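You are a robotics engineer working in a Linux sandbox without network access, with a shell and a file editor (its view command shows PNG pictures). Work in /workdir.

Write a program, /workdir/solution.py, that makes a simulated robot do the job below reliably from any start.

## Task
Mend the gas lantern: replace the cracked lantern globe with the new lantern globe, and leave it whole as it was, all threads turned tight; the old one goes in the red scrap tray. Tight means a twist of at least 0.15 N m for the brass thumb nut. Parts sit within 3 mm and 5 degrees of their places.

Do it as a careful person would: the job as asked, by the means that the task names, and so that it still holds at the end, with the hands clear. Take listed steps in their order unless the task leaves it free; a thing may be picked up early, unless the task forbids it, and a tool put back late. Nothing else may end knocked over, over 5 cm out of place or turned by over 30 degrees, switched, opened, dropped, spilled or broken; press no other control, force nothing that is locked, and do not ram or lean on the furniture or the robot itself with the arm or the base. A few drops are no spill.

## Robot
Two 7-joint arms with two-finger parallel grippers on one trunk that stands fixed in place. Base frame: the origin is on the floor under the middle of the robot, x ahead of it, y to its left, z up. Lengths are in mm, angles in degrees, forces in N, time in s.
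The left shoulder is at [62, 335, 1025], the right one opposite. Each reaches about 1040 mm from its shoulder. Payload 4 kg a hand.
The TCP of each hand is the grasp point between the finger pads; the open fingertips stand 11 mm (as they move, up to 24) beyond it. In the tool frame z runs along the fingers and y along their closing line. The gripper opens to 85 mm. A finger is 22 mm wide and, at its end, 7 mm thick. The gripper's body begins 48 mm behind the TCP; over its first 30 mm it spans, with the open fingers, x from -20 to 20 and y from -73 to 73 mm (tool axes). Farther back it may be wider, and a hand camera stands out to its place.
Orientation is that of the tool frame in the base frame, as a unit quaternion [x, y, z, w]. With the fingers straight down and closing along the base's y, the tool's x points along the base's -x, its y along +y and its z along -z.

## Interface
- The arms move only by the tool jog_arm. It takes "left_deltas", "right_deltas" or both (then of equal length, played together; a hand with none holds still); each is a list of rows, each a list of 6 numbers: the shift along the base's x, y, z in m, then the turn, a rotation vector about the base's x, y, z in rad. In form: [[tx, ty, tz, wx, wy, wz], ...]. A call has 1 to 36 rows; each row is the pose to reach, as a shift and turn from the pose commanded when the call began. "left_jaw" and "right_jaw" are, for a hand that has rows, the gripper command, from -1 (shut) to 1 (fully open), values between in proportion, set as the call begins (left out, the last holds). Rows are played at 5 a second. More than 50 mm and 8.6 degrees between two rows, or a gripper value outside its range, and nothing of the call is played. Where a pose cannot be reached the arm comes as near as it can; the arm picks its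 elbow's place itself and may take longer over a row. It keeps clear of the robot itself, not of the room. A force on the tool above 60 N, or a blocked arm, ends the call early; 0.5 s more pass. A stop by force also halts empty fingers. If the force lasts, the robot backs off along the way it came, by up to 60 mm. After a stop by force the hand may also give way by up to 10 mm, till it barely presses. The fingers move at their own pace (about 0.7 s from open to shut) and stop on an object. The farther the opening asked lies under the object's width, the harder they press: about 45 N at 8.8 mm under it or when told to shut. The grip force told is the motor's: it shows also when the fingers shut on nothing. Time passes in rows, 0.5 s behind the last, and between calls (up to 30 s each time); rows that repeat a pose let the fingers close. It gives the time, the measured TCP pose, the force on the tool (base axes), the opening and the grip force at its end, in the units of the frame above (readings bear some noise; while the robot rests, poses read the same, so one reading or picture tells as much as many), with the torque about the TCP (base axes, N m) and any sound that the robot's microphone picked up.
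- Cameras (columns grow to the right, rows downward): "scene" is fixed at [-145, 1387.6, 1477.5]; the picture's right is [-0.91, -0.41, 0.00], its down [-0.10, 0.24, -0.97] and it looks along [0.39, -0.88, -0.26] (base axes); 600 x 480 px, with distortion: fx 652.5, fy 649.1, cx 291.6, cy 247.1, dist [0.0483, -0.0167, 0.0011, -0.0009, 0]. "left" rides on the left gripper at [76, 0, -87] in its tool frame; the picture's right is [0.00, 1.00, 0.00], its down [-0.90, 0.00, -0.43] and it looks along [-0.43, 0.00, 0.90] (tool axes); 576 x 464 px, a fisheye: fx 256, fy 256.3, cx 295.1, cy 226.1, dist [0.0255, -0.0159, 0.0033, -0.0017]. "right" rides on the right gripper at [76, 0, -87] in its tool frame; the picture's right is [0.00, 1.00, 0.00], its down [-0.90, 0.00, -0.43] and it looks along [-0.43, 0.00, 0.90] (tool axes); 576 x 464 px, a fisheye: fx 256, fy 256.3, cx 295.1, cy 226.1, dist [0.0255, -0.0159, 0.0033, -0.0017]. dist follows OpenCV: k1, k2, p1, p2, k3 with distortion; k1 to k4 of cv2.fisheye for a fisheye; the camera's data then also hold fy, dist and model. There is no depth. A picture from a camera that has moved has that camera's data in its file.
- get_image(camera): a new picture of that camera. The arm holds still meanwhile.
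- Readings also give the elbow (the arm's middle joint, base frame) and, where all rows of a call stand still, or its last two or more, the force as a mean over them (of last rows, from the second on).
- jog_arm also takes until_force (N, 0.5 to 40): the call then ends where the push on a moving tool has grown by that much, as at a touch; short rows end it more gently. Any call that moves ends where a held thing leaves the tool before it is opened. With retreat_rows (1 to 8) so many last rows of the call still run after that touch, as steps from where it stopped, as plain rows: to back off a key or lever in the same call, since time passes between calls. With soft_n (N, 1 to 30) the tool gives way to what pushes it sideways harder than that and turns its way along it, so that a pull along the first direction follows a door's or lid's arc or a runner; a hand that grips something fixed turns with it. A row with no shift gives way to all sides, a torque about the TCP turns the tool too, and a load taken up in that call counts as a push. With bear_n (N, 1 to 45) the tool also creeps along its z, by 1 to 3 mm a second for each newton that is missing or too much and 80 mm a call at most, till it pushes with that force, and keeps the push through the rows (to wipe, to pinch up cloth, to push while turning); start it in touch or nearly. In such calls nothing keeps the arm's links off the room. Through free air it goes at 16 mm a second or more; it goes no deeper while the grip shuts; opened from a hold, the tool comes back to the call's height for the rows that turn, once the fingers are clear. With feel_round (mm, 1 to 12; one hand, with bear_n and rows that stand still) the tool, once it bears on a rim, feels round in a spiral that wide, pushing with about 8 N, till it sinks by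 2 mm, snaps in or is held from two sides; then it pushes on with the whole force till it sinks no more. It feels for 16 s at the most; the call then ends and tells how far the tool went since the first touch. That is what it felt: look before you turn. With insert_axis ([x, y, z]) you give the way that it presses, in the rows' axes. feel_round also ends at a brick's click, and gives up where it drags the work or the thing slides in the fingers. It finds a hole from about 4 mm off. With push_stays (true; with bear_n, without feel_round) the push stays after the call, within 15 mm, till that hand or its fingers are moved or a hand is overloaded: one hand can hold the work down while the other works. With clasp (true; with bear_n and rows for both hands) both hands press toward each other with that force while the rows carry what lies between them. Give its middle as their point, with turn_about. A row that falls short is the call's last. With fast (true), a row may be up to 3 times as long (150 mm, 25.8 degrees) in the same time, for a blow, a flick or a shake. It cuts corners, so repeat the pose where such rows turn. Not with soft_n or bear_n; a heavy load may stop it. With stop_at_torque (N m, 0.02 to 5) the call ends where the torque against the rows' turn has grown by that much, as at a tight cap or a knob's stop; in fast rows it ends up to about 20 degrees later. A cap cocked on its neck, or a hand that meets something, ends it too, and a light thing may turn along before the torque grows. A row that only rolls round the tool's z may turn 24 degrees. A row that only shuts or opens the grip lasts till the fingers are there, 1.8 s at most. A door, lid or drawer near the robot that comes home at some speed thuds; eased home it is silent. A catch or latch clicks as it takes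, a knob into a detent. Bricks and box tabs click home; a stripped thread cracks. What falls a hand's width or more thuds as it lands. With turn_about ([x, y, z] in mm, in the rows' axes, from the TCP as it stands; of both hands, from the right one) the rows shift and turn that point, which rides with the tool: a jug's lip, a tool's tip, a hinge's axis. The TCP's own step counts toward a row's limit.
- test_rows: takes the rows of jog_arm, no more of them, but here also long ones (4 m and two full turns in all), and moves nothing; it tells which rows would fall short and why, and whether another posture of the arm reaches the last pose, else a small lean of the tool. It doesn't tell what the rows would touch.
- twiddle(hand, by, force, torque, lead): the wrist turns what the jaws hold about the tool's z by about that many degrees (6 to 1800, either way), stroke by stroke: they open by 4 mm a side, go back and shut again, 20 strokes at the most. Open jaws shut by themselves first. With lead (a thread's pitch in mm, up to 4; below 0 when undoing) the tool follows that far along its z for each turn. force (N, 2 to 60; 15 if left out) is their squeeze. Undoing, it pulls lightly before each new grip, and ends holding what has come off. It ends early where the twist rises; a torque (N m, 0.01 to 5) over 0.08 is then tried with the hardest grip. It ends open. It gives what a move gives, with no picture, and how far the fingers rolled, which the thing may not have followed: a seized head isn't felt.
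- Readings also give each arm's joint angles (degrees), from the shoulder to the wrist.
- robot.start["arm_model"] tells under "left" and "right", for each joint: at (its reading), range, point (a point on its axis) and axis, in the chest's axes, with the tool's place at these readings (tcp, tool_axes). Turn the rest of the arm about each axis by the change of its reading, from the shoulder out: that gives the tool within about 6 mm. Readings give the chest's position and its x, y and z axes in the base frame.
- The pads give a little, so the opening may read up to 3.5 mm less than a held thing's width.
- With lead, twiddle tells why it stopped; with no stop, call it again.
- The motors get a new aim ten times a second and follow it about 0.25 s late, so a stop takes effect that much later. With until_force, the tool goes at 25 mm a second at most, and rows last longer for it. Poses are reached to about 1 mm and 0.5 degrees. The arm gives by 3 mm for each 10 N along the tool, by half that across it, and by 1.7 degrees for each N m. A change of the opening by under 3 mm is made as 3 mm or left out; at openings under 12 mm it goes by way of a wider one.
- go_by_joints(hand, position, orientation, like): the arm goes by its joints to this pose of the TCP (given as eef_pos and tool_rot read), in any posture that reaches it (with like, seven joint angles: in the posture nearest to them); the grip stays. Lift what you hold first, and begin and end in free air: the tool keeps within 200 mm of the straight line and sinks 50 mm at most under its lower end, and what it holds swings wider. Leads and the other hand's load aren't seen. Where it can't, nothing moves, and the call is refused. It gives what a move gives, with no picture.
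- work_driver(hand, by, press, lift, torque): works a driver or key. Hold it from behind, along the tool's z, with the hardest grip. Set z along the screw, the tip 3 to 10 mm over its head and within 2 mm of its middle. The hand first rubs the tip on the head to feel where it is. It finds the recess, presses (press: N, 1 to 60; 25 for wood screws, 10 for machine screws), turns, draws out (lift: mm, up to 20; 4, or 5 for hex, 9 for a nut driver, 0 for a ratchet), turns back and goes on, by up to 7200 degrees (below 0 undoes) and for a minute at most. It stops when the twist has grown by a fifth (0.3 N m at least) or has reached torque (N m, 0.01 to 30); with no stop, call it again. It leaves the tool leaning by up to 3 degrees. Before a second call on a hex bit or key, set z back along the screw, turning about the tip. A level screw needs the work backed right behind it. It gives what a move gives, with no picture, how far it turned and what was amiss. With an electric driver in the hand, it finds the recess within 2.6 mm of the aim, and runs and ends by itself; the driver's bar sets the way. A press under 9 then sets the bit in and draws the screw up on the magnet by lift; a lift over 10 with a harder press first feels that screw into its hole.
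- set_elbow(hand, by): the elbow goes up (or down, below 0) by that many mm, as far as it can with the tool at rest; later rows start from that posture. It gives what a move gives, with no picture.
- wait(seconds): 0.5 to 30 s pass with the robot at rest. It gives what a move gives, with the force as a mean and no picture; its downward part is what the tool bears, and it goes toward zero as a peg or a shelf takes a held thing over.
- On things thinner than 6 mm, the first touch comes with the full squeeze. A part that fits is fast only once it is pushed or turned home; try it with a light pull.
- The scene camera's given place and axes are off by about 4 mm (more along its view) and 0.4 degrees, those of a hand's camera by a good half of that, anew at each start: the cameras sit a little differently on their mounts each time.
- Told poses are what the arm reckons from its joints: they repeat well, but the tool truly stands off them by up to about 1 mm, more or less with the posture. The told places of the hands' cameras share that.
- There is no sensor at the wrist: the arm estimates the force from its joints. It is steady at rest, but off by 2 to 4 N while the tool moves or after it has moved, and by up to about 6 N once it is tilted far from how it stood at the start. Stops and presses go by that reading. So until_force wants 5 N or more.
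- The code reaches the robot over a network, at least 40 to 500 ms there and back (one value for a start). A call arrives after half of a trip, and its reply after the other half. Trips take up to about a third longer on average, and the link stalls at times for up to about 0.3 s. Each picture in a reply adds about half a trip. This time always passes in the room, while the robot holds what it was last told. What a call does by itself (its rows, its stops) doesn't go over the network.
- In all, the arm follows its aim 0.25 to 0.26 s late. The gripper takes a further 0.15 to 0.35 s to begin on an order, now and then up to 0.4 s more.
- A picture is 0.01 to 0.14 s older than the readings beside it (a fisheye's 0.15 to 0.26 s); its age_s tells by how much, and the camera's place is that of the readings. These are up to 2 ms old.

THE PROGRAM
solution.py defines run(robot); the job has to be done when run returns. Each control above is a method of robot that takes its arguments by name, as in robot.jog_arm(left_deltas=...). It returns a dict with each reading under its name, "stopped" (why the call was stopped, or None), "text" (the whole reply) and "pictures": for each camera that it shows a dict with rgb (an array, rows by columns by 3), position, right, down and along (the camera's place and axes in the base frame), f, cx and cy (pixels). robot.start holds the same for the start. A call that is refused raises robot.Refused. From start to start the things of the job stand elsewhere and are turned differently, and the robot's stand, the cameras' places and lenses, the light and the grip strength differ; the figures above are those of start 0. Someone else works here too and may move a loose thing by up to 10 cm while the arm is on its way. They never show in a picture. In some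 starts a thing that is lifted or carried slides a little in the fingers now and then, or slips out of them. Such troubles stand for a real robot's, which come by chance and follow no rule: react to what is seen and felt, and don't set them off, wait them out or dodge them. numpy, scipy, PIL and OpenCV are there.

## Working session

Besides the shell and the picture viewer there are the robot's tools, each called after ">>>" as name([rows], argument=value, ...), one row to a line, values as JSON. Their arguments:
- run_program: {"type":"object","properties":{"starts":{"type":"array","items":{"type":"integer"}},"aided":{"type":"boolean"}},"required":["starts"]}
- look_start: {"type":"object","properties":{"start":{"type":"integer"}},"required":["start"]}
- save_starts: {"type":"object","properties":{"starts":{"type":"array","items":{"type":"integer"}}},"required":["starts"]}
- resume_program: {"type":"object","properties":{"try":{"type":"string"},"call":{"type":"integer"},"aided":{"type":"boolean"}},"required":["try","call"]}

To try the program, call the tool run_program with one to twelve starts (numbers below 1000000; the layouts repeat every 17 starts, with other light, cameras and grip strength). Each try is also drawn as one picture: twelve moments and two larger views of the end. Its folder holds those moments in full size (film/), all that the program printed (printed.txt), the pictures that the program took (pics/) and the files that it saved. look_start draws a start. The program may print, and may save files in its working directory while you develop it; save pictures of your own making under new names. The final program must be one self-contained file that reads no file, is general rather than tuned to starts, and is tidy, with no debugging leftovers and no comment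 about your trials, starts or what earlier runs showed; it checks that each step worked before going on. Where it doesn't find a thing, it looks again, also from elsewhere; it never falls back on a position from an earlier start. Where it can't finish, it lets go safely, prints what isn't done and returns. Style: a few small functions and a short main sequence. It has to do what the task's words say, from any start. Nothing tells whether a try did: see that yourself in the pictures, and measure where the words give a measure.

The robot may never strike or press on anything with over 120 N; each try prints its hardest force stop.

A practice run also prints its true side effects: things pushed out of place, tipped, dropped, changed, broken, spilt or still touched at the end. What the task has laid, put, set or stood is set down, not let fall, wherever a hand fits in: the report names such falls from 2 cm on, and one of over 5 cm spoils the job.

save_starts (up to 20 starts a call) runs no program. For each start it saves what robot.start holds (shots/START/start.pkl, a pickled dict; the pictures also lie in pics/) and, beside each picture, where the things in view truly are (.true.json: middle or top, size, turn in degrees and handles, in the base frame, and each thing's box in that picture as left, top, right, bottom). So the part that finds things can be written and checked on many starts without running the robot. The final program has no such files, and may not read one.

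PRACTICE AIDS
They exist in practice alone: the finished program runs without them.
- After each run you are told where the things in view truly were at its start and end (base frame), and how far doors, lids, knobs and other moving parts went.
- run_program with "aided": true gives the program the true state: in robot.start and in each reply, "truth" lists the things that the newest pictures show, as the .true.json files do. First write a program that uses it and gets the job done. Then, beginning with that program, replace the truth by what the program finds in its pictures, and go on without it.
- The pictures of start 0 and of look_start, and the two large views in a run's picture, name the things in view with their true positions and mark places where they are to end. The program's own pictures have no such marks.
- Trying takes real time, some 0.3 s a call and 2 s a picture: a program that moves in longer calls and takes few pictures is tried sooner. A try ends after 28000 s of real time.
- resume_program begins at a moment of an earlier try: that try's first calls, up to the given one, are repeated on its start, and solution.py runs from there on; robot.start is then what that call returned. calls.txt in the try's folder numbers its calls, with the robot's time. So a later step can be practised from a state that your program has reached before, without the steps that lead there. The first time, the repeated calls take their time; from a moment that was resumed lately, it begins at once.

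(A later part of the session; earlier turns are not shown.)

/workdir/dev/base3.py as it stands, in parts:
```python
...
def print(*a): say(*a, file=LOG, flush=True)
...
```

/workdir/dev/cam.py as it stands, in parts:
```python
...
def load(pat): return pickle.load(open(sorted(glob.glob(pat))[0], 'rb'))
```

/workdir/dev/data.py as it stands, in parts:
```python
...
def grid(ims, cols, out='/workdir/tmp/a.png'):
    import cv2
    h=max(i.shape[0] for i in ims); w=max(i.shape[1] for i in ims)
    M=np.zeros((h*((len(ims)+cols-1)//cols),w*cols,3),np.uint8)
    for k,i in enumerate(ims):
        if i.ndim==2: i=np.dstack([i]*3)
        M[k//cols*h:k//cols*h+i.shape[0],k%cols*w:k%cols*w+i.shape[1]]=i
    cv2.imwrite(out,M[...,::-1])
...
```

View /workdir/tmp/a.png

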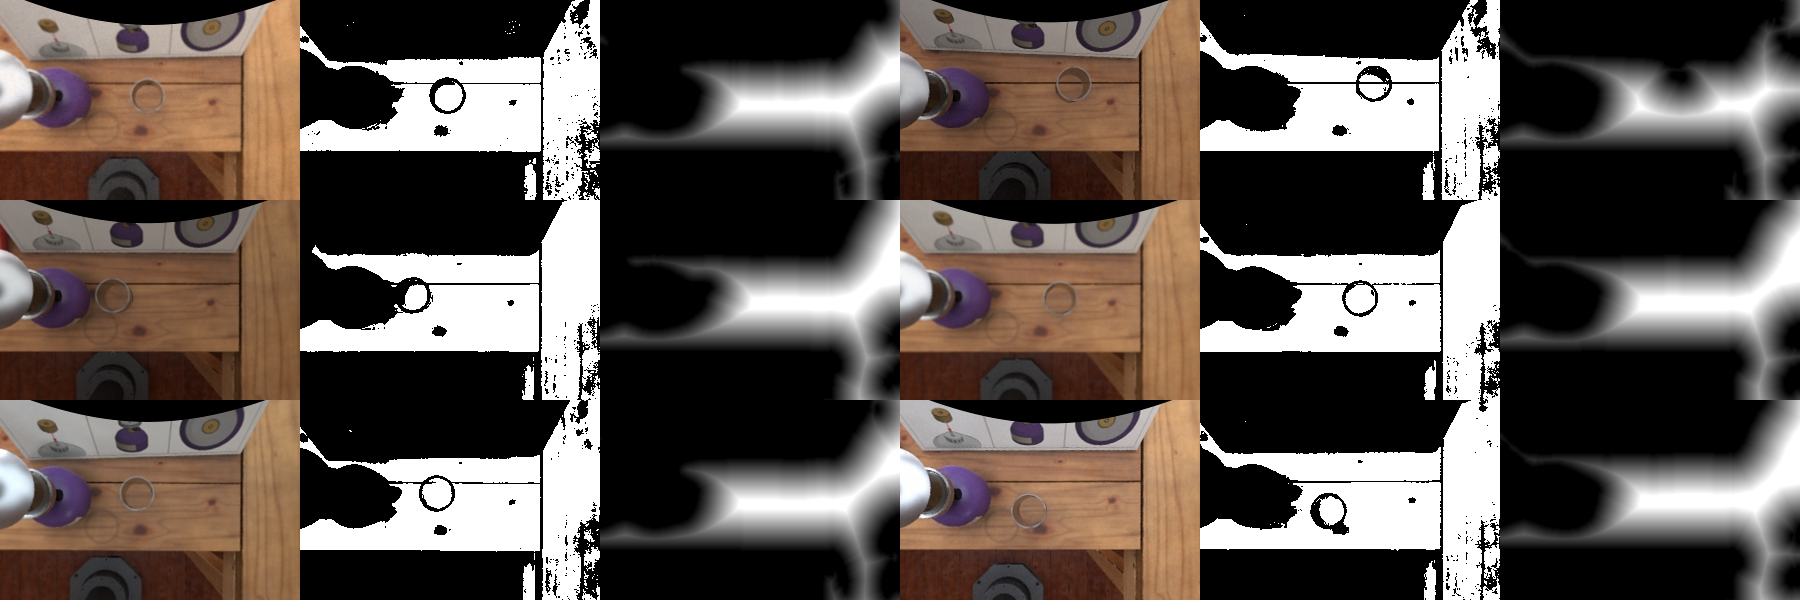

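```bash
cd /workdir; ls; ls dev runs; cat dev/base3.py; cat dev/e11.py
```

```text
dev
pics
runs
shots
solution.py
start0
tmp
dev:
base.py
base2.py
base3.py
cal.pkl
cam.py
data.py
e1.py
e10.py
e11.py
e12.py
e2.py
e3.py
e4.py
e5.py
e6.py
e7.py
e8.py
e9.py
lg.py
mont.py
pm.py
t1.py
t2.py
t3.py
t4.py
t5.py
t6.py
t7.py
vis.py

runs:
002_start4
003_start4
004_start4
005_start4
006_start4
007_start4
008_start4
009_start4
010_start1
010_start8
011_start2
011_start3
012_start10
012_start11
012_start12
012_start5
012_start6
012_start7
012_start8
012_start9
013_start12
import numpy as np, cv2, pickle
np.set_printoptions(suppress=True, precision=1)
from scipy.spatial.transform import Rotation as Rot

LOG = open('log.txt', 'w'); say = print
def print(*a): say(*a, file=LOG, flush=True)
def tell(*a): say(*a); print(*a)
def attitude(heading, lean):
    return Rot.from_euler('xyz', [180, -lean, heading], degrees=True)
def Z(z): return np.array([0, 0, z], float)
def way(h): return np.array([np.cos(np.radians(h)), np.sin(np.radians(h)), 0])
class Slipped(Exception): pass

class World:
    def __init__(s, robot):
        s.r = robot; s.last = robot.start; s.n = 0; s.truth = {}; s.tail = ''
        s.note(robot.start)
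    def note(s, rep):
        if 'left_eef_pos' in rep: s.last = rep
        extra = [l for l in rep['text'].split('\n') if not l.startswith(('time_s', 'left_', 'right_', 'chest', 'right joints', 'left joints', 'taken', 'stops so far'))]
        if extra and 'changed by as much' not in extra[0]: print('   TEXT', ' | '.join(extra)[:500])
        s.seen = [t['name'] for t in rep.get('truth', []) or []]
        for t in rep.get('truth', []) or []:
            if 'centre' in t:
                old = s.truth.get(t['name'])
                s.truth[t['name']] = t
        return rep
    def pic(s, cam, tag=''):
        rep = s.note(s.r.get_image(camera=cam))
        p = rep['pictures'][cam]
        s.n += 1
        pickle.dump(dict(pic=p, truth=dict(s.truth), seen=s.seen, read={k: v for k, v in s.last.items() if k not in ('pictures', 'truth')}), open(f'p{s.n:03d}_{cam}_{tag}.pkl', 'wb'))
        return p
    def get(s, name): return next(t for n, t in s.truth.items() if name in n)
    def tr(s, *names):
        print('   TRUTH', '; '.join(f"{k} {t['centre']} yaw {t.get('yaw')} tilt {t.get('tilt')}" for k in names for n, t in s.truth.items() if k in n and 'plate' not in n and 'wheel' not in n))
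    def at(s, name): return np.array(s.get(name)['centre'], float)

class Arm:
    def __init__(s, w, name):
        s.w, s.name = w, name
        side = 1 if name == 'left' else -1
        s.shoulder = np.array([62, 335 * side, 1025.])
        s.heading = s.azimuth(s.pos) - side * s.read('joint angles')[6]
        s.held = 0; s.sync(s.heading)
    def read(s, key): return s.w.last[f'{s.name}_{key}']
    pos = property(lambda s: np.array(s.read('eef_pos'), float))
    rot = property(lambda s: Rot.from_quat(s.read('tool_rot')))
    F = property(lambda s: np.array(s.read('wrist_force'), float))
    width = property(lambda s: s.read('width'))
    def azimuth(s, p): return np.degrees(np.arctan2(*(p - s.shoulder)[1::-1]))
    def sync(s, near):
        y, z = s.rot.apply([0, 1, 0]), s.rot.apply([0, 0, 1])
        s.heading = near + (np.degrees(np.arctan2(y[0], -y[1])) - near + 180) % 360 - 180
        s.lean = np.degrees(np.arctan2(z @ way(s.heading), -z[2]))
    def show(s, tag='', aim=None):
        print(f"{tag:6s}", s.w.last['time_s'], s.name[0], s.pos, '' if aim is None else (s.pos - aim).round(1), f'h {s.heading:.1f} l {s.lean:.1f}', 'F', s.F, 'M', s.read('moment'), 'w', s.width, 'j', np.round(s.read('joint angles')).astype(int), 'STOP' if s.w.last['stopped'] else '')
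    def by(s, shift=(0, 0, 0), heading=None, lean=None, jaw=None, step=35., turn=7.5, hold=0, tag='', **kw):
        shift = np.array(shift, float); aim = s.pos + shift
        dh = 0 if heading is None else heading - s.heading
        dl = 0 if lean is None else lean - s.lean
        n = int(min(36 - hold, max(1, np.ceil(np.linalg.norm(shift) / step), np.ceil(np.hypot(dh, dl) / turn))))
        base = attitude(s.heading, s.lean) if lean is None else s.rot
        rows, w = [], np.zeros(3)
        for t in np.arange(1, n + 1) / n:
            v = (attitude(s.heading + t * dh, s.lean + t * dl) * base.inv()).as_rotvec()
            v2 = v * (1 - 2 * np.pi / max(np.linalg.norm(v), 1e-9))
            w = min((v, v2), key=lambda u: np.linalg.norm(u - w))
            rows.append([*(t * shift / 1000), *w])
        a = {s.name + '_deltas': rows + [rows[-1]] * hold}
        if jaw is not None: a[s.name + '_jaw'] = float(np.clip(jaw / 42.5 - 1, -1, 1)); s.held = 0
        rep = s.w.note(s.w.r.jog_arm(**a, **kw))
        s.sync(s.heading + dh / 2)
        if tag: s.show(tag, aim)
        if s.held and (s.width < s.held - 8 or 'left the tool' in rep['text']):
            s.held = 0; s.show('SLIP'); raise Slipped
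        return rep
    def to(s, p, heading=None, lean=None, **kw): return s.by(np.array(p, float) - s.pos, heading, lean, **kw)
    def up(s, z, **kw): return s.by(Z(z - s.pos[2]), **kw)
    def grip(s):
        s.by(jaw=0); s.held = s.width if s.width > 10 else 0
    def pic(s, tag): return s.w.pic(s.name, tag)

def run(robot):
    w = World(robot); R = Arm(w, 'right'); L = Arm(w, 'left')
    SAFE = 1128; STANDBY = [330, 380, 1200]; HH, HL = 125, -66
    def axis(): return w.at('gas' if any('gas' in n for n in w.truth) else 'nut') * [1, 1, 0]
    ref = {}
    def check(tag, *names):
        R.pic(tag); R.show(tag); w.tr(*names)
        if R.held:
            o = R.rot.inv().apply(w.at(names[0]) - R.pos).round(1); t = w.get(names[0])['tilt']
            print('   INHAND', names[0], o, 'tilt', t)
            if tag == 'grip': ref['o'] = o
            elif 'o' in ref and np.linalg.norm(o - ref['o']) > 1.8: tell('SLIDE', names[0], tag, w.last['time_s'], o - ref['o'], 'tilt', t); ref['o'] = o
    def look(p, tag, *names, h=None, z=SAFE, lean=0):
        h = R.azimuth(p) if h is None else h
        cam = attitude(h, lean).apply([76, 0, -87])
        R.to([p[0] - cam[0], p[1] - cam[1], z], h, lean); check(tag, *names)
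    d = attitude(HH, HL).apply([0, 0, 1])
    def hold():
        A = axis()
        L.to(A + Z(976) - 200 * d + Z(60), HH, -50, jaw=85, tag='hold')
        L.to(A + Z(976) - 60 * d, HH, HL)
        L.to(A + Z(976) - 3 * d, HH, HL, step=15, tag='hold'); print('   elbow', L.read('elbow'))
        L.by(jaw=0, tag='hold')
    def unhold():
        L.by(jaw=85); L.by(-57 * d, step=20)
        L.by(-140 * d + Z(60), HH, -50)
        L.to(STANDBY, HH, -20, tag='away')
    R.to([440, -60, 1150], 0, 0); check('first', 'gas')
    L.to(STANDBY, -27, 0); L.to(STANDBY, HH, -20, tag='away')
    A = axis(); az = R.azimuth(A)
    look(A + [-20, -170, 0], 'survey', 'new', 'gas', h=0, z=1150)
    look(A + [20, 130, 0], 'survey', 'tray', 'gas', h=45, z=1150, lean=20)
    look(A, 'cal', 'nut', h=az, z=1180)
    A = axis()
    for h in (70, 0, -70): look(A, 'cal', 'nut', h=az + h, z=1105)
    R.to(A + Z(1110), az, 0, jaw=0); R.up(1090, step=3, until_force=5, tag='touch'); R.up(1105, jaw=45)
    hold()
    R.to(A + Z(1105), az + 150, 0); check('cal', 'nut', 'gas')
    for y in (50, -50, -150):
        R.by(heading=az + y, turn=22); check('cal', 'nut')
    R.to(w.at('nut') + Z(19), jaw=40, step=15, tag='at')
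    for k in range(10):
        R.grip()
        R.by(Z(.83), az + 150, turn=8.3 if k == 0 else 23)
        if k > 4:
            z = R.pos[2]
            R.by(Z(4), hold=1, tag='pull')
            if R.pos[2] - z > 2.5: break
            R.by(Z(-4))
        R.by(jaw=38); R.by(heading=az - 150, turn=23)
    check('grip', 'nut', 'gas')
    R.by(Z(-4)); R.by(jaw=40); R.up(1105); R.by(heading=az, turn=23); check('loose', 'nut')
    unhold()
    G = w.at('new'); A = axis()
    def spot(taken, r):
        c = [A + [dx, dy, 0] for dx in np.arange(-85 + r, 60 - r, 5.) for dy in np.arange(-335 + r, -140, 5.)]
        return max(c, key=lambda q: min(np.linalg.norm((q - t)[:2] * [1, .75]) - tr for t, tr in taken))
    def put(p, z, lean, jaw, name):
        R.to([p[0], p[1], SAFE], R.azimuth(p), lean); check('carry', name)
        R.up(z + 20); check('low', name)
        R.up(z - 8, step=3, until_force=5, tag='down')
        R.by(jaw=jaw); R.by(Z(45)); check('put', name); R.up(SAFE)
    def take(name, dz, lean, jaw):
        R.by(jaw=jaw); p0 = w.at(name)
        look(p0, 'far', name, lean=lean); p = w.at(name)
        if np.linalg.norm(p - p0) > 8: tell('MOVED before far', name, p - p0)
        for k in range(3):
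            if k or p[2] < 950: R.to([p[0], p[1], SAFE], R.azimuth(p), lean)
            R.to(p + Z(dz + 45 - 15 * (name == 'nut' and p[2] > 1000))); check('near', name)
            q, p = p, w.at(name)
            if np.linalg.norm(q - p) < 8: break
            tell('MOVED before near', name, p - q); R.up(SAFE)
        R.to(p + Z(dz), step=5, until_force=10); R.grip(); check('grip', name)
        if not R.held: tell('MISSED', name, w.at(name) - p); raise Slipped
        R.by(Z(min(60, SAFE - R.pos[2])), step=10); R.up(SAFE); check('held', name)
    def seat(name, z, jaw, lean=0):
        look(axis(), 'aim', name, 'gas', lean=lean)
        for k in range(2):
            off = (R.pos - w.at(name)) * [1, 1, 0]
            R.to(axis() + off + Z(SAFE if name == 'new' else z + 50 if name == 'hood' else z + 18)); check('over', name, 'gas')
        if name == 'new': R.up(z + 25, step=20, until_force=10); check('over', name, 'gas')
        R.up(z - 8, step=3, until_force=6, tag='down'); check('down', name, 'gas')
        R.by(jaw=jaw); R.up(SAFE); look(axis(), 'seated', name, 'gas')
    def move(name, dz, lean, jaw, place):
        for k in range(3):
            p0 = w.at(name)
            try:
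                take(name, dz, lean, jaw); place(); return True
            except Slipped:
                p = R.pos; t = w.last['time_s']
                R.by(jaw=jaw, hold=10); R.up(SAFE)
                for dy in (-100, 100, 0):
                    q = np.array([p[0], min(p[1] + dy, 150), 0]); look(q, 'lost', name, 'gas')
                T = w.get(name)
                tell('SLIP', name, 't', t, 'from', p0, 'tcp', p, '->', T['centre'], 'tilt', T['tilt'], 'yaw', T['yaw'])
                if T['tilt'] > 10: return False
    Hs = spot([(G, 29), (A, 54)], 43); Ns = spot([(G, 29), (A, 54), (Hs, 43)], 20)
    print('spots', Hs - A, Ns - A, G - A)
    def scrap():
        p0 = w.at('tray'); look(p0, 'tray', 'cracked', 'tray', lean=35)
        if np.linalg.norm(w.at('tray') - p0) > 8: tell('MOVED tray', w.at('tray') - p0)
        put(w.at('tray'), 912, 35, 80, 'cracked'); look(axis(), 'bare', 'gas')
    ok = (move('nut', 19, 0, 45, lambda: put(Ns, 887, 0, 45, 'nut'))
      and move('hood', 25.5, 0, 50, lambda: put(Hs, 897.5, 0, 50, 'hood'))
      and move('cracked', 14, 35, 80, scrap)
      and move('new', 14, 30, 78, lambda: seat('new', 1020, 78, 30))
      and move('hood', 25.5, 0, 50, lambda: seat('hood', 1071.5, 50))
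      and move('nut', 19, 0, 45, lambda: seat('nut', 1091, 45)))
    tell('ok', ok)
```

```bash
cd /workdir; cat dev/vis.py; cat dev/data.py; cat dev/e10.py; cat dev/e12.py; cat dev/lg.py
```

```text
import numpy as np, cv2
from scipy.spatial.transform import Rotation as Rot

def pixels(pic, points):
    q = (points - pic['position']) @ np.array([pic['right'], pic['down'], pic['along']]).T
    r = np.hypot(q[..., 0], q[..., 1]) + 1e-9
    t = np.arctan2(r, q[..., 2])
    s = t * np.polyval([*pic['dist'][::-1], 1], t * t) / r
    return pic['cx'] + pic['f'] * s * q[..., 0] + 1j * (pic['cy'] + pic['fy'] * s * q[..., 1])

def sample(image, px):
    return cv2.remap(image, px.real.astype(np.float32), px.imag.astype(np.float32), cv2.INTER_LINEAR)

PAR = dict(blur=.7, eps=.012, norm=2.5, chroma=2., off=15)
def edges(pic):
    r, g, b = cv2.split(np.log(pic['rgb'].astype(np.float32) + PAR['off']))
    c = PAR['chroma']
    layers = cv2.GaussianBlur(np.dstack([(r + 2 * g + b) / 4, c * (b - r) / 2, c * (g - r)]), (0, 0), PAR['blur'])
    slope = (cv2.Scharr(layers, -1, 1, 0) + 1j * cv2.Scharr(layers, -1, 0, 1)) / 32
    field = (slope ** 2).sum(2)
    field /= cv2.GaussianBlur((abs(slope) ** 2).sum(2), (0, 0), PAR['norm']) + PAR['eps'] ** 2
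    field /= np.sqrt(abs(field) + 1e-9)
    return np.dstack([field.real, field.imag]).astype(np.float32)

def circle(z, r, n=32):
    a = np.linspace(0, 2 * np.pi, n + 1)
    return np.stack([r * np.cos(a), r * np.sin(a), np.full_like(a, z)], -1)

def scores(pic, field, lines, places):
    out = []
    for line in lines:
        parts = []
        for chunk in np.array_split(places, len(places) // 20000 + 1):
            px = pixels(pic, chunk[:, None] + line)
            along = np.gradient(px, axis=1)
            along = (along / (abs(along) + 1e-9)) ** 2
            f = sample(field, px)
            parts.append(-(f[..., 0] * along.real + f[..., 1] * along.imag).mean(1))
        out.append(np.concatenate(parts))
    return np.array(out)

def lattice(span, step):
    axes = [np.arange(-(s // step), s // step + 1) * step for s in span]
    return np.stack(np.meshgrid(*axes), -1).reshape(-1, 3)

def fit(pic, lines, guess, span, detail=False):
    field = edges(pic); span = np.array(span, float)
    step = np.linalg.norm(guess + lines[0][0] - pic['position']) / pic['f']
    for _ in range(3):
        places = guess + lattice(span, step)
        s = scores(pic, field, lines, places); total = s.mean(0)
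        k = total.argmax(); guess = places[k]
        span, step = (span > 0) * step * 1.5, step / 3
    return (guess, total[k], s[:, k]) if detail else (guess, total[k])

OUT = dict(nut=[circle(16, 3.25, 16), circle(16, 13.5), circle(0, 13.9)],
           hood=[circle(24, 3.25, 16), circle(24, 15), circle(0, 44.4)],
           new=[circle(68, 29), circle(68, 26), circle(0, 26)],
           gas=[circle(209, 1.7, 16), circle(209, 3.3, 16), circle(118, 35.2), circle(112, 30)])
OUT['cracked'] = OUT['new']

def tints(pic, points):
    r, g, b = np.moveaxis(np.log(sample(pic['rgb'], pixels(pic, points)) + 15.), -1, 0)
    return (r - g) + 1j * (g - b)
def plan(centre, half=300, step=2):
    x, y = np.mgrid[-half:half:step, -half:half:step]
    return centre + np.dstack([x, y, 0 * x])
import glob, pickle, re, numpy as np
from scipy.spatial.transform import Rotation as Rot
def runs(pats=('011_start2','012_*')):
    return sorted(d for p in pats for d in glob.glob('/workdir/runs/'+p) if 'start10' not in d or '012' not in d)
def pics(run, tag=None):
    out=[]
    for f in sorted(glob.glob(run+'/p*.pkl')):
        t=f[:-4].split('_')[-1]
        if tag is None or t in tag.split():
            d=pickle.load(open(f,'rb')); d['tag']=t; d['name']=run.split('/')[-1]+'/'+f.split('/')[-1][:4]+t
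            d['tcp']=np.array(d['read']['right_eef_pos']); d['rot']=Rot.from_quat(d['read']['right_tool_rot']); d['w']=d['read']['right_width']
            d['T']={k:next((t for n,t in d['truth'].items() if k in n and 'plate' not in n),None) for k in ('nut','hood','new','cracked','gas','tray')}
            d['T']['nut']=d['truth'].get('brass thumb nut')
            d['at']={k:np.array(t['centre']) for k,t in d['T'].items() if t}
            out.append(d)
    return out
def grid(ims, cols, out='/workdir/tmp/a.png'):
    import cv2
    h=max(i.shape[0] for i in ims); w=max(i.shape[1] for i in ims)
    M=np.zeros((h*((len(ims)+cols-1)//cols),w*cols,3),np.uint8)
    for k,i in enumerate(ims):
        if i.ndim==2: i=np.dstack([i]*3)
        M[k//cols*h:k//cols*h+i.shape[0],k%cols*w:k%cols*w+i.shape[1]]=i
    cv2.imwrite(out,M[...,::-1])
def patch(d,p,half=22,n=110):
    import cv2
    from cam import project
    uv=project(d['pic'],p); rng=np.linalg.norm(p-d['pic']['position']); s=half*256/rng
    M=np.array([[n/s,0,n-uv[0]*n/s],[0,n/s,n-uv[1]*n/s]])
    return cv2.warpAffine(d['pic']['rgb'],M,(2*n,2*n),flags=cv2.INTER_CUBIC)
def stage(P,part,tag,k=0):
    """pictures of a tag grouped by carry number 0..5"""
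    out=[];n=-1
    for d in P:
        if d['tag']=='far': n+=1
        d['n']=n
    return [d for d in P if d['tag']==tag]
def label(run):
    """all pictures of a run, camera corrected, each marked with the part that is being handled"""
    P=pics(run); cal=pickle.load(open('/workdir/dev/cal.pkl','rb')).get(run)
    part='nut'; order=['nut','hood','cracked','new','hood','nut']; k=0 if '012' in run else 0
    for d in P:
        if cal is not None:
            c=d['pic']; R=Rot.from_rotvec(d['rot'].apply(cal[3:6]),degrees=True)
            c['position']=c['position']+d['rot'].apply(cal[:3])
            for n in('right','down','along'): c[n]=R.apply(c[n])
        d['part']=order[min(k,5)]; d['k']=k
        if d['tag'] in('put','seated'): k+=1
        d['base']={n:p-[0,0,dict(nut=8,hood=12,new=34,cracked=34,gas=104.5,tray=12)[n]] for n,p in d['at'].items()}
    return P

def run(robot):
    w = World(robot); R = Arm(w, 'right'); L = Arm(w, 'left')
    try: job(w, R, L)
    except Slipped:
        R.by(jaw=85, hold=10)
        p = R.pos; R.up(1130)
        for dy in (0, -100, 100):
            R.to([p[0] - 70, min(p[1] + dy, 150), 1130], 0, 0); R.pic('lost'); w.tr('nut', 'hood', 'new', 'cracked', 'gas', 'tray')

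def job(w, R, L):
    SAFE = 1130; STANDBY = [330, 380, 1200]; HH, HL = 125, -66
    def axis(): return w.at('gas' if any('gas' in n for n in w.truth) else 'nut') * [1, 1, 0]
    def check(tag, *names):
        R.pic(tag); R.show(tag); w.tr(*names)
        if R.held: print('   INHAND', names[0], R.rot.inv().apply(w.at(names[0]) - R.pos).round(1), 'tilt', w.get(names[0])['tilt'])
    def look(p, tag, *names, h=None, z=SAFE, lean=0):
        h = R.azimuth(p) if h is None else h
        cam = attitude(h, lean).apply([76, 0, -87])
        R.to([p[0] - cam[0], p[1] - cam[1], z], h, lean); check(tag, *names)
    d = attitude(HH, HL).apply([0, 0, 1])
    def hold():
        A = axis()
        L.to(A + Z(976) - 200 * d + Z(60), HH, -50, jaw=85, tag='hold')
        L.to(A + Z(976) - 60 * d, HH, HL)
        L.to(A + Z(976) - 3 * d, HH, HL, step=15, tag='hold'); print('   elbow', L.read('elbow'))
        L.by(jaw=0, tag='hold')
    def unhold():
        L.by(jaw=85); L.by(-57 * d, step=20)
        L.by(-140 * d + Z(60), HH, -50)
        L.to(STANDBY, HH, -20, tag='away')
    L.to(STANDBY, -27, 0); L.to(STANDBY, HH, -20, tag='away')
    A = axis(); az = R.azimuth(A)
    look(A, 'cal', 'nut', 'gas', h=az + 90, z=1140)
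    A = axis()
    look(A, 'cal', 'nut', h=az + 90, z=1105)
    look(A, 'cal', 'nut', h=az, z=1105)
    look(A, 'cal', 'nut', h=az - 90, z=1105)
    look(A + [-20, -170, 0], 'survey', 'new', 'gas', h=0, z=1150)
    look(A + [20, 130, 0], 'survey', 'tray', 'gas', h=45, z=1150, lean=20)
    A = axis()
    R.to(A + Z(1110), az + 60, 0, jaw=0); R.up(1090, step=3, until_force=5, tag='touch'); R.up(1110, jaw=45)
    hold()
    R.to(A + Z(1105), az + 150, 0); check('cal', 'nut', 'gas')
    for y in (50, -50, -150):
        R.by(heading=az + y, turn=22); check('cal', 'nut')
    R.to(w.at('nut') + Z(19), jaw=40, step=15, tag='at')
    for k in range(10):
        R.grip()
        R.by(Z(.83), az + 150, turn=8.3 if k == 0 else 23)
        z = R.pos[2]
        R.by(Z(4), hold=1, tag='pull')
        if R.pos[2] - z > 2.5: break
        R.by(Z(-4)); R.by(jaw=38); R.by(heading=az - 150, turn=23)
    check('nutfree', 'nut', 'gas')
    R.by(Z(16), step=8); R.up(SAFE); check('nutheld', 'nut', 'gas')
    unhold()
    G = w.at('new'); A = axis()
    def spot(taken, r):
        c = [A + [dx, dy, 0] for dx in np.arange(-95 + r, 70 - r, 5.) for dy in np.arange(-335 + r, -140, 5.)]
        return max(c, key=lambda q: min(np.linalg.norm((q - t)[:2] * [1, .75]) - tr for t, tr in taken))
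    Hs = spot([(G, 29), (A, 54)], 43); Ns = spot([(G, 29), (A, 54), (Hs, 43)], 20)
    print('spots', Hs - A, Ns - A, G - A)
    def put(p, z, lean, jaw, name):
        R.to([p[0], p[1], SAFE], R.azimuth(p), lean); check('carry', name)
        R.up(z + 20); check('low', name)
        R.up(z - 8, step=3, until_force=5, tag='down')
        R.by(jaw=jaw); R.by(Z(45)); check('put', name); R.up(SAFE)
    def take(name, dz, lean, jaw):
        R.by(jaw=jaw)
        look(w.at(name), 'far', name, lean=lean); p = w.at(name)
        for k in range(3):
            if k or p[2] < 950: R.to([p[0], p[1], SAFE], R.azimuth(p), lean)
            R.to(p + Z(dz + 45)); check('near', name)
            q, p = p, w.at(name)
            if np.linalg.norm(q - p) < 8: break
            print('MOVED', name, p - q); R.up(SAFE)
        R.to(p + Z(dz), step=5, until_force=10); R.grip(); check('grip', name)
        R.by(Z(25), step=10); R.up(SAFE); check('held', name)
    def seat(name, z, jaw, lean=0):
        look(axis(), 'aim', name, 'gas', lean=lean)
        for k in range(2):
            off = (R.pos - w.at(name)) * [1, 1, 0]
            R.to(axis() + off + Z(SAFE if name == 'new' else z + 50 if name == 'hood' else z + 18)); check('over', name, 'gas')
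        if name == 'new': R.up(z + 25, step=20, until_force=10); check('over', name, 'gas')
        R.up(z - 8, step=3, until_force=6, tag='down'); check('down', name, 'gas')
        if jaw: R.by(jaw=jaw); R.up(SAFE); look(axis(), 'seated', name, 'gas')
    put(Ns, 887, 0, 45, 'nut')
    take('hood', 25.5, 0, 50); put(Hs, 897.5, 0, 50, 'hood')
    take('cracked', 14, 35, 80)
    look(w.at('tray'), 'tray', 'cracked', 'tray', lean=35)
    put(w.at('tray'), 912, 35, 80, 'cracked')
    look(axis(), 'bare', 'gas')
    take('new', 14, 30, 78); seat('new', 1020, 78, 30)
    take('hood', 25.5, 0, 50); seat('hood', 1071.5, 50)
    hold()
    take('nut', 19, 0, 45); seat('nut', 1091, 0)
    az = R.azimuth(axis())
    for k in range(10):
        R.by(Z(-3))
        r = R.by(Z(-.83), az - 150, turn=15, stop_at_torque=.25, tag='screw')
        if r['stopped']: break
        R.by(Z(3)); R.by(jaw=38); R.by(heading=az + 150, turn=23); R.grip()
    check('tight', 'nut', 'gas')
    R.by(jaw=38); R.by(heading=az, turn=23)
    w.note(w.r.twiddle(hand='right', by=90, force=20, torque=.3, lead=1)); R.sync(az); check('tight', 'nut')
    R.by(jaw=45); R.up(SAFE); unhold(); look(axis(), 'end', 'nut', 'gas', 'hood', 'new', 'cracked')

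def run(robot):
    w = World(robot); R = Arm(w, 'right'); L = Arm(w, 'left')
    HH, HL = 125, -66; d = attitude(HH, HL).apply([0, 0, 1])
    R.pic('x'); A = w.at('gas') * [1, 1, 0]; az = R.azimuth(A)
    L.to(A + Z(976) - 200 * d + Z(60), HH, -50, jaw=85)
    L.to(A + Z(976) - 60 * d, HH, HL); L.to(A + Z(976) - 3 * d, HH, HL, step=15); L.by(jaw=0)
    R.to(A + Z(1110), az + 150, 0); R.pic('x')
    R.to(w.at('nut') + Z(18), jaw=40, step=10); R.grip(); R.by(Z(-3))
    for k in range(6):
        R.by(Z(-.83), az - 150, turn=23, tag='screw')
        R.by(Z(3)); R.by(jaw=38); R.by(heading=az + 150, turn=23); R.grip(); R.by(Z(-3))
    R.pic('x'); w.tr('nut')
    R.by(Z(3))
    for k in range(3):
        r = w.note(w.r.twiddle(hand='right', by=720, force=15, torque=.25, lead=1)); R.sync(az); R.show('tw'); R.pic('x'); w.tr('nut', 'gas')
        print({k: v for k, v in r.items() if not k.startswith(('left', 'right', 'chest', 'truth'))})
    R.by(heading=az + 100, turn=23); R.grip(); R.held = 0
    for k in range(25):
        R.by(heading=R.heading - 1.5, hold=3, tag='step')
        if k % 5 == 4: R.pic('x'); w.tr('nut', 'gas')
import re,sys
t=open(sys.argv[1]).read().split('\n'); a,b=float(sys.argv[2]),float(sys.argv[3]); on=a<=0
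for l in t:
    m=re.match(r'\S*\s+(\d+\.\d) [lr] ',l)
    if m: on=a<=float(m.group(1))<=b
    if on: print(re.sub(r' +',' ',re.sub(r' M \[.*?\]','',l) if len(sys.argv)<5 else l)[:230].replace('.0,',',').replace('.0]',']'))
```

```bash
cd /workdir; ls dev/t*.py; for f in t5 t6 t7; do echo "## $f"; cat dev/$f.py; done; cat dev/cam.py; ls shots/0 shots/0/pics; cat shots/0/pics/*right*.true.json | head -60; nproc
```

```text
dev/t1.py
dev/t2.py
dev/t3.py
dev/t4.py
dev/t5.py
dev/t6.py
dev/t7.py
## t5
from data import *; from vis import *; import time,sys
from multiprocessing import Pool
np.set_printoptions(suppress=True, precision=2, linewidth=200)
def one(r):
    out=[]
    for d in label(r):
        if d['tag'] not in('survey','far','bare','seated','lost'): continue
        f=edges(d['pic']); c=d['pic']['position']; A=d['base']['gas']
        for n in ('nut','hood','new'):
            if n not in d['base']: continue
            g=np.array([A[0],c[1],860.]); step=(c[2]-880)/256
            pl=g+lattice((110,150,0),step)
            s=scores(d['pic'],f,OUT[n],pl); tot=s.mean(0)
            b=d['base'][n]; dist=np.linalg.norm((pl-b)[:,:2],axis=1)+(b[2]>870)*999
            k=np.where(dist>(12 if n=='nut' else 25),tot,-1).argmax()
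            j=np.where(dist<4,tot,-1).argmax()
            out.append((n,d['name'],tot[k],s[:,k],pl[k]-A,tot[j] if dist.min()<1.5 else None,s[:,j],b-c))
    return out
if __name__=='__main__':
    R=sum(Pool(2).map(one,runs()),[])
    for n in ('nut','hood','new'):
        print(n,'FALSE')
        for x in sorted([x for x in R if x[0]==n],key=lambda x:-x[2])[:6]: print('  ',x[1],'%.2f'%x[2],x[3],x[4])
        T=[x for x in R if x[0]==n and x[5] is not None]; print(n,'TRUE',len(T),'median %.2f'%np.median([x[5] for x in T]))
        for x in sorted(T,key=lambda x:x[5])[:6]: print('  ',x[1],'%.2f'%x[5],x[6],x[7].round())
## t6
from data import *; from vis import *
np.set_printoptions(suppress=True, precision=2, linewidth=200)
S={}
def col(k,d,p,ring):
    px=pixels(d['pic'],(p+ring)[None]); c=np.log(sample(d['pic']['rgb'],px)[0]+15.)
    c=np.median(c,0); S.setdefault(k,[]).append([c[0]-c[1],c[1]-c[2],c[1]])
for r in runs(('011*','012*')):
    if 'start3' in r: continue
    for d in label(r):
        n=d['part']; t=d['tag']; b=d['base']
        if t in('far','near') and n=='nut': col('nut '+t,d,b[n],circle(16,9))
        if t=='aim' and n=='nut': col('nut held',d,b[n],circle(16,9))
        if t in('far','near') and n=='hood': col('hood '+t,d,b[n],circle(24,10))
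        if t in('far',) and n=='new':
            col('globe in',d,b[n],circle(0,15)); col('globe rim',d,b[n],circle(68,27.5)); col('wood',d,b[n],circle(0,50))
        if t=='survey' and d['name'].endswith('3survey'): col('tray',d,b['tray'],circle(4,35))
        if t=='bare': col('can',d,b['gas'],circle(50,48)); col('floor',d,b['gas']-[200,-100,0],circle(0,20))
for k,v in S.items(): v=np.array(v); print(f'{k:10s} R-G,G-B,G min',v.min(0),'max',v.max(0))
## t7
from data import *; from vis import *
ims=[]
for r in runs()[:6]:
    d=[d for d in label(r) if d['tag']=='survey'][0]; A=d['base']['gas']
    g=plan(A+[0,-170,0],300)[50:250]; im=sample(d['pic']['rgb'],pixels(d['pic'],g))
    t=tints(d['pic'],g); L=np.log(im[...,1]+15.)
    ref=np.median(t[70:130,100:200].real)+1j*np.median(t[70:130,100:200].imag)
    m=(abs(t-ref)<.1)&(abs(L-np.median(L[70:130,100:200]))<.3)
    m2=cv2.medianBlur(m.astype(np.uint8),21)
    D=cv2.distanceTransform(m2,cv2.DIST_L2,5)*2
    ims+=[im[::-1,::-1],(m*255).astype(np.uint8)[::-1,::-1],np.clip(D*3,0,255).astype(np.uint8)[::-1,::-1]]
grid(ims,6)
import numpy as np, cv2, pickle, glob
def project(c, P):
    q = (np.asarray(P, float) - c['position']) @ np.array([c['right'], c['down'], c['along']]).T
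    if c['model'] == 'fisheye':
        r = np.hypot(q[..., 0], q[..., 1]) + 1e-9
        t = np.arctan2(r, q[..., 2]); k = c['dist']
        s = t * (1 + k[0]*t**2 + k[1]*t**4 + k[2]*t**6 + k[3]*t**8) / r
    else:
        r2 = (q[..., 0]**2 + q[..., 1]**2) / q[..., 2]**2; k = c['dist']
        s = (1 + k[0]*r2 + k[1]*r2**2) / q[..., 2]
    return np.stack([c['cx'] + c['f']*s*q[..., 0], c['cy'] + c['fy']*s*q[..., 1]], -1)
def sample(c, P, img=None, interp=cv2.INTER_LINEAR):
    uv = project(c, P).astype(np.float32)
    return cv2.remap(c['rgb'] if img is None else img, uv[..., 0], uv[..., 1], interp)
def ortho(c, x0, x1, y0, y1, z, res):
    X, Y = np.meshgrid(np.arange(x1, x0, -res), np.arange(y1, y0, -res), indexing='ij')
    return sample(c, np.stack([X, Y, np.full_like(X, z, dtype=float)], -1), interp=cv2.INTER_CUBIC)
def load(pat): return pickle.load(open(sorted(glob.glob(pat))[0], 'rb'))
shots/0:
pics
start.pkl

shots/0/pics:
000_left.json
000_left.png
000_left.true.json
000_right.json
000_right.png
000_right.true.json
000_scene.json
000_scene.png
000_scene.true.json
{"time_s": 0.0, "things": [{"name": "new lantern globe", "centre": [477.0, -134.0, 894.0], "size": [58.0, 58.0, 68.0], "yaw": -145.0, "tilt": 0, "foot_top_z": [860.0, 928.0], "box": [284, 212, 318, 258]}, {"name": "lantern hood", "centre": [505.0, 0.0, 1046.0], "size": [86.0, 86.0, 24.0], "yaw": -90.0, "tilt": 0, "foot_top_z": [1034.0, 1058.0], "box": [366, 270, 427, 320]}, {"name": "brass thumb nut", "centre": [505.0, 0.0, 1066.0], "size": [28.0, 28.0, 16.0], "yaw": -90.0, "tilt": 0, "foot_top_z": [1058.0, 1074.0]}, {"name": "cracked lantern globe", "centre": [505.0, 0.0, 1006.0], "size": [58.0, 58.0, 68.0], "yaw": -90.0, "tilt": 0, "foot_top_z": [972.0, 1040.0], "box": [366, 257, 407, 289]}, {"name":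 "red scrap tray", "top": [596.0, 181.0, 864.0], "size": [116.0, 116.0], "yaw": -101.0}, {"name": "purple gas lantern", "centre": [505.0, 0.0, 964.0], "size": [108.0, 108.0, 209.0], "yaw": -90.0, "tilt": 0, "foot_top_z": [860.0, 1069.0], "box": [341, 215, 407, 290]}, {"name": "red scrap tray", "centre": [596.0, 181.0, 872.0], "size": [130.0, 130.0, 25.0], "yaw": -101.0, "tilt": 0, "foot_top_z": [860.0, 885.0], "box": [410, 245, 472, 306]}, {"name": "lantern leaflet", "centre": [694.0, -130.0, 993.0], "size": [420.0, 193.0, 265.0], "yaw": -90.0, "tilt": 0, "foot_top_z": [860.0, 1125.0], "box": [179, 275, 409, 396]}]}2
```

View /workdir/start0/pics/000_scene.png

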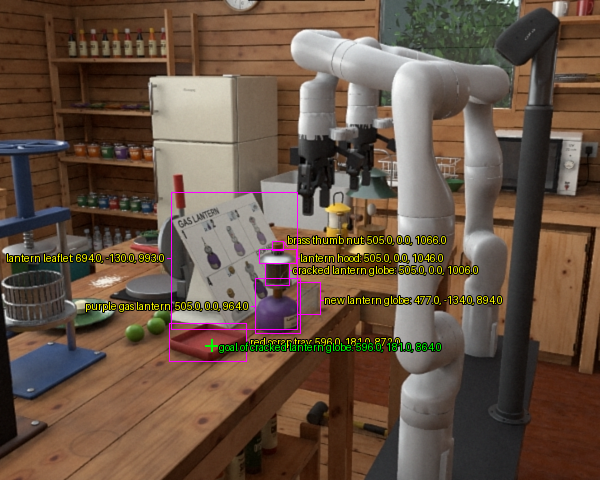

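View /workdir/start0/pics/000_right.png

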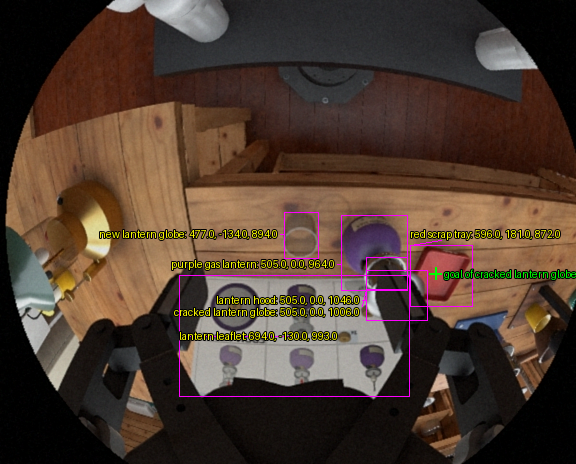

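```bash
cd /workdir/dev; cat > t8.py <<'EOF'
import pickle, json, glob, numpy as np
from vis import *; from data import grid
np.set_printoptions(suppress=True, precision=2, linewidth=200)
ims=[]
for s in range(17):
    st=pickle.load(open(f'/workdir/shots/{s}/start.pkl','rb'))
    T={t['name']:t for c in ('left','right','scene') for t in json.load(open(f'/workdir/shots/{s}/pics/000_{c}.true.json'))['things'] if 'centre' in t}
    A=np.array(next(t for n,t in T.items() if 'gas' in n)['centre']); 
    print(s,[n for n in T if 'gas' in n],A[:2],st['right_eef_pos'],st['left_eef_pos'],st['right_joint angles'][6],st['left_joint angles'][6], [n for n in T if not any(k in n for k in ('lantern','nut','tray'))])
    ims.append(st['pictures']['right']['rgb'][::2,::2])
grid(ims,6)
EOF
python t8.py
```

```text
0 ['purple gas lantern'] [505.   0.] [347.3, -144.9, 1206.7] [343.9, 154.1, 1206.8] 147.3 147.9 []
1 ['purple gas lantern'] [505.  50.] [365.6, -85.6, 1207.4] [322.1, 194.8, 1207.7] 141.5 153.0 []
2 ['purple gas lantern'] [555.   0.] [361.2, -106.1, 1207.3] [351.1, 135.5, 1236.3] 142.5 146.4 []
3 ['purple gas lantern'] [505.   0.] [357.8, -116.1, 1207.2] [349.9, 138.4, 1206.9] 144.0 145.9 []
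4 ['purple gas lantern'] [505. -50.] [333.3, -174.7, 1232.4] [349.1, 140.3, 1241.7] 150.6 145.9 []
5 ['purple gas lantern'] [555. -50.] [315.9, -203.5, 1207.0] [352.6, 131.6, 1208.2] 152.1 145.0 []
6 ['purple gas lantern'] [ 555. -100.] [375.2, -266.9, 1208.1] [354.8, 125.3, 1227.6] 148.3 145.2 []
7 ['purple gas lantern'] [ 605. -100.] [326.1, -187.2, 1207.9] [354.6, 126.0, 1243.7] 151.8 145.4 []Traceback (most recent call last):
  File "/workdir/dev/t8.py", line 8, in <module>
    A=np.array(next(t for n,t in T.items() if 'gas' in n)['centre']);
               ~~~~^^^^^^^^^^^^^^^^^^^^^^^^^^^^^^^^^^^^^^
StopIteration
```

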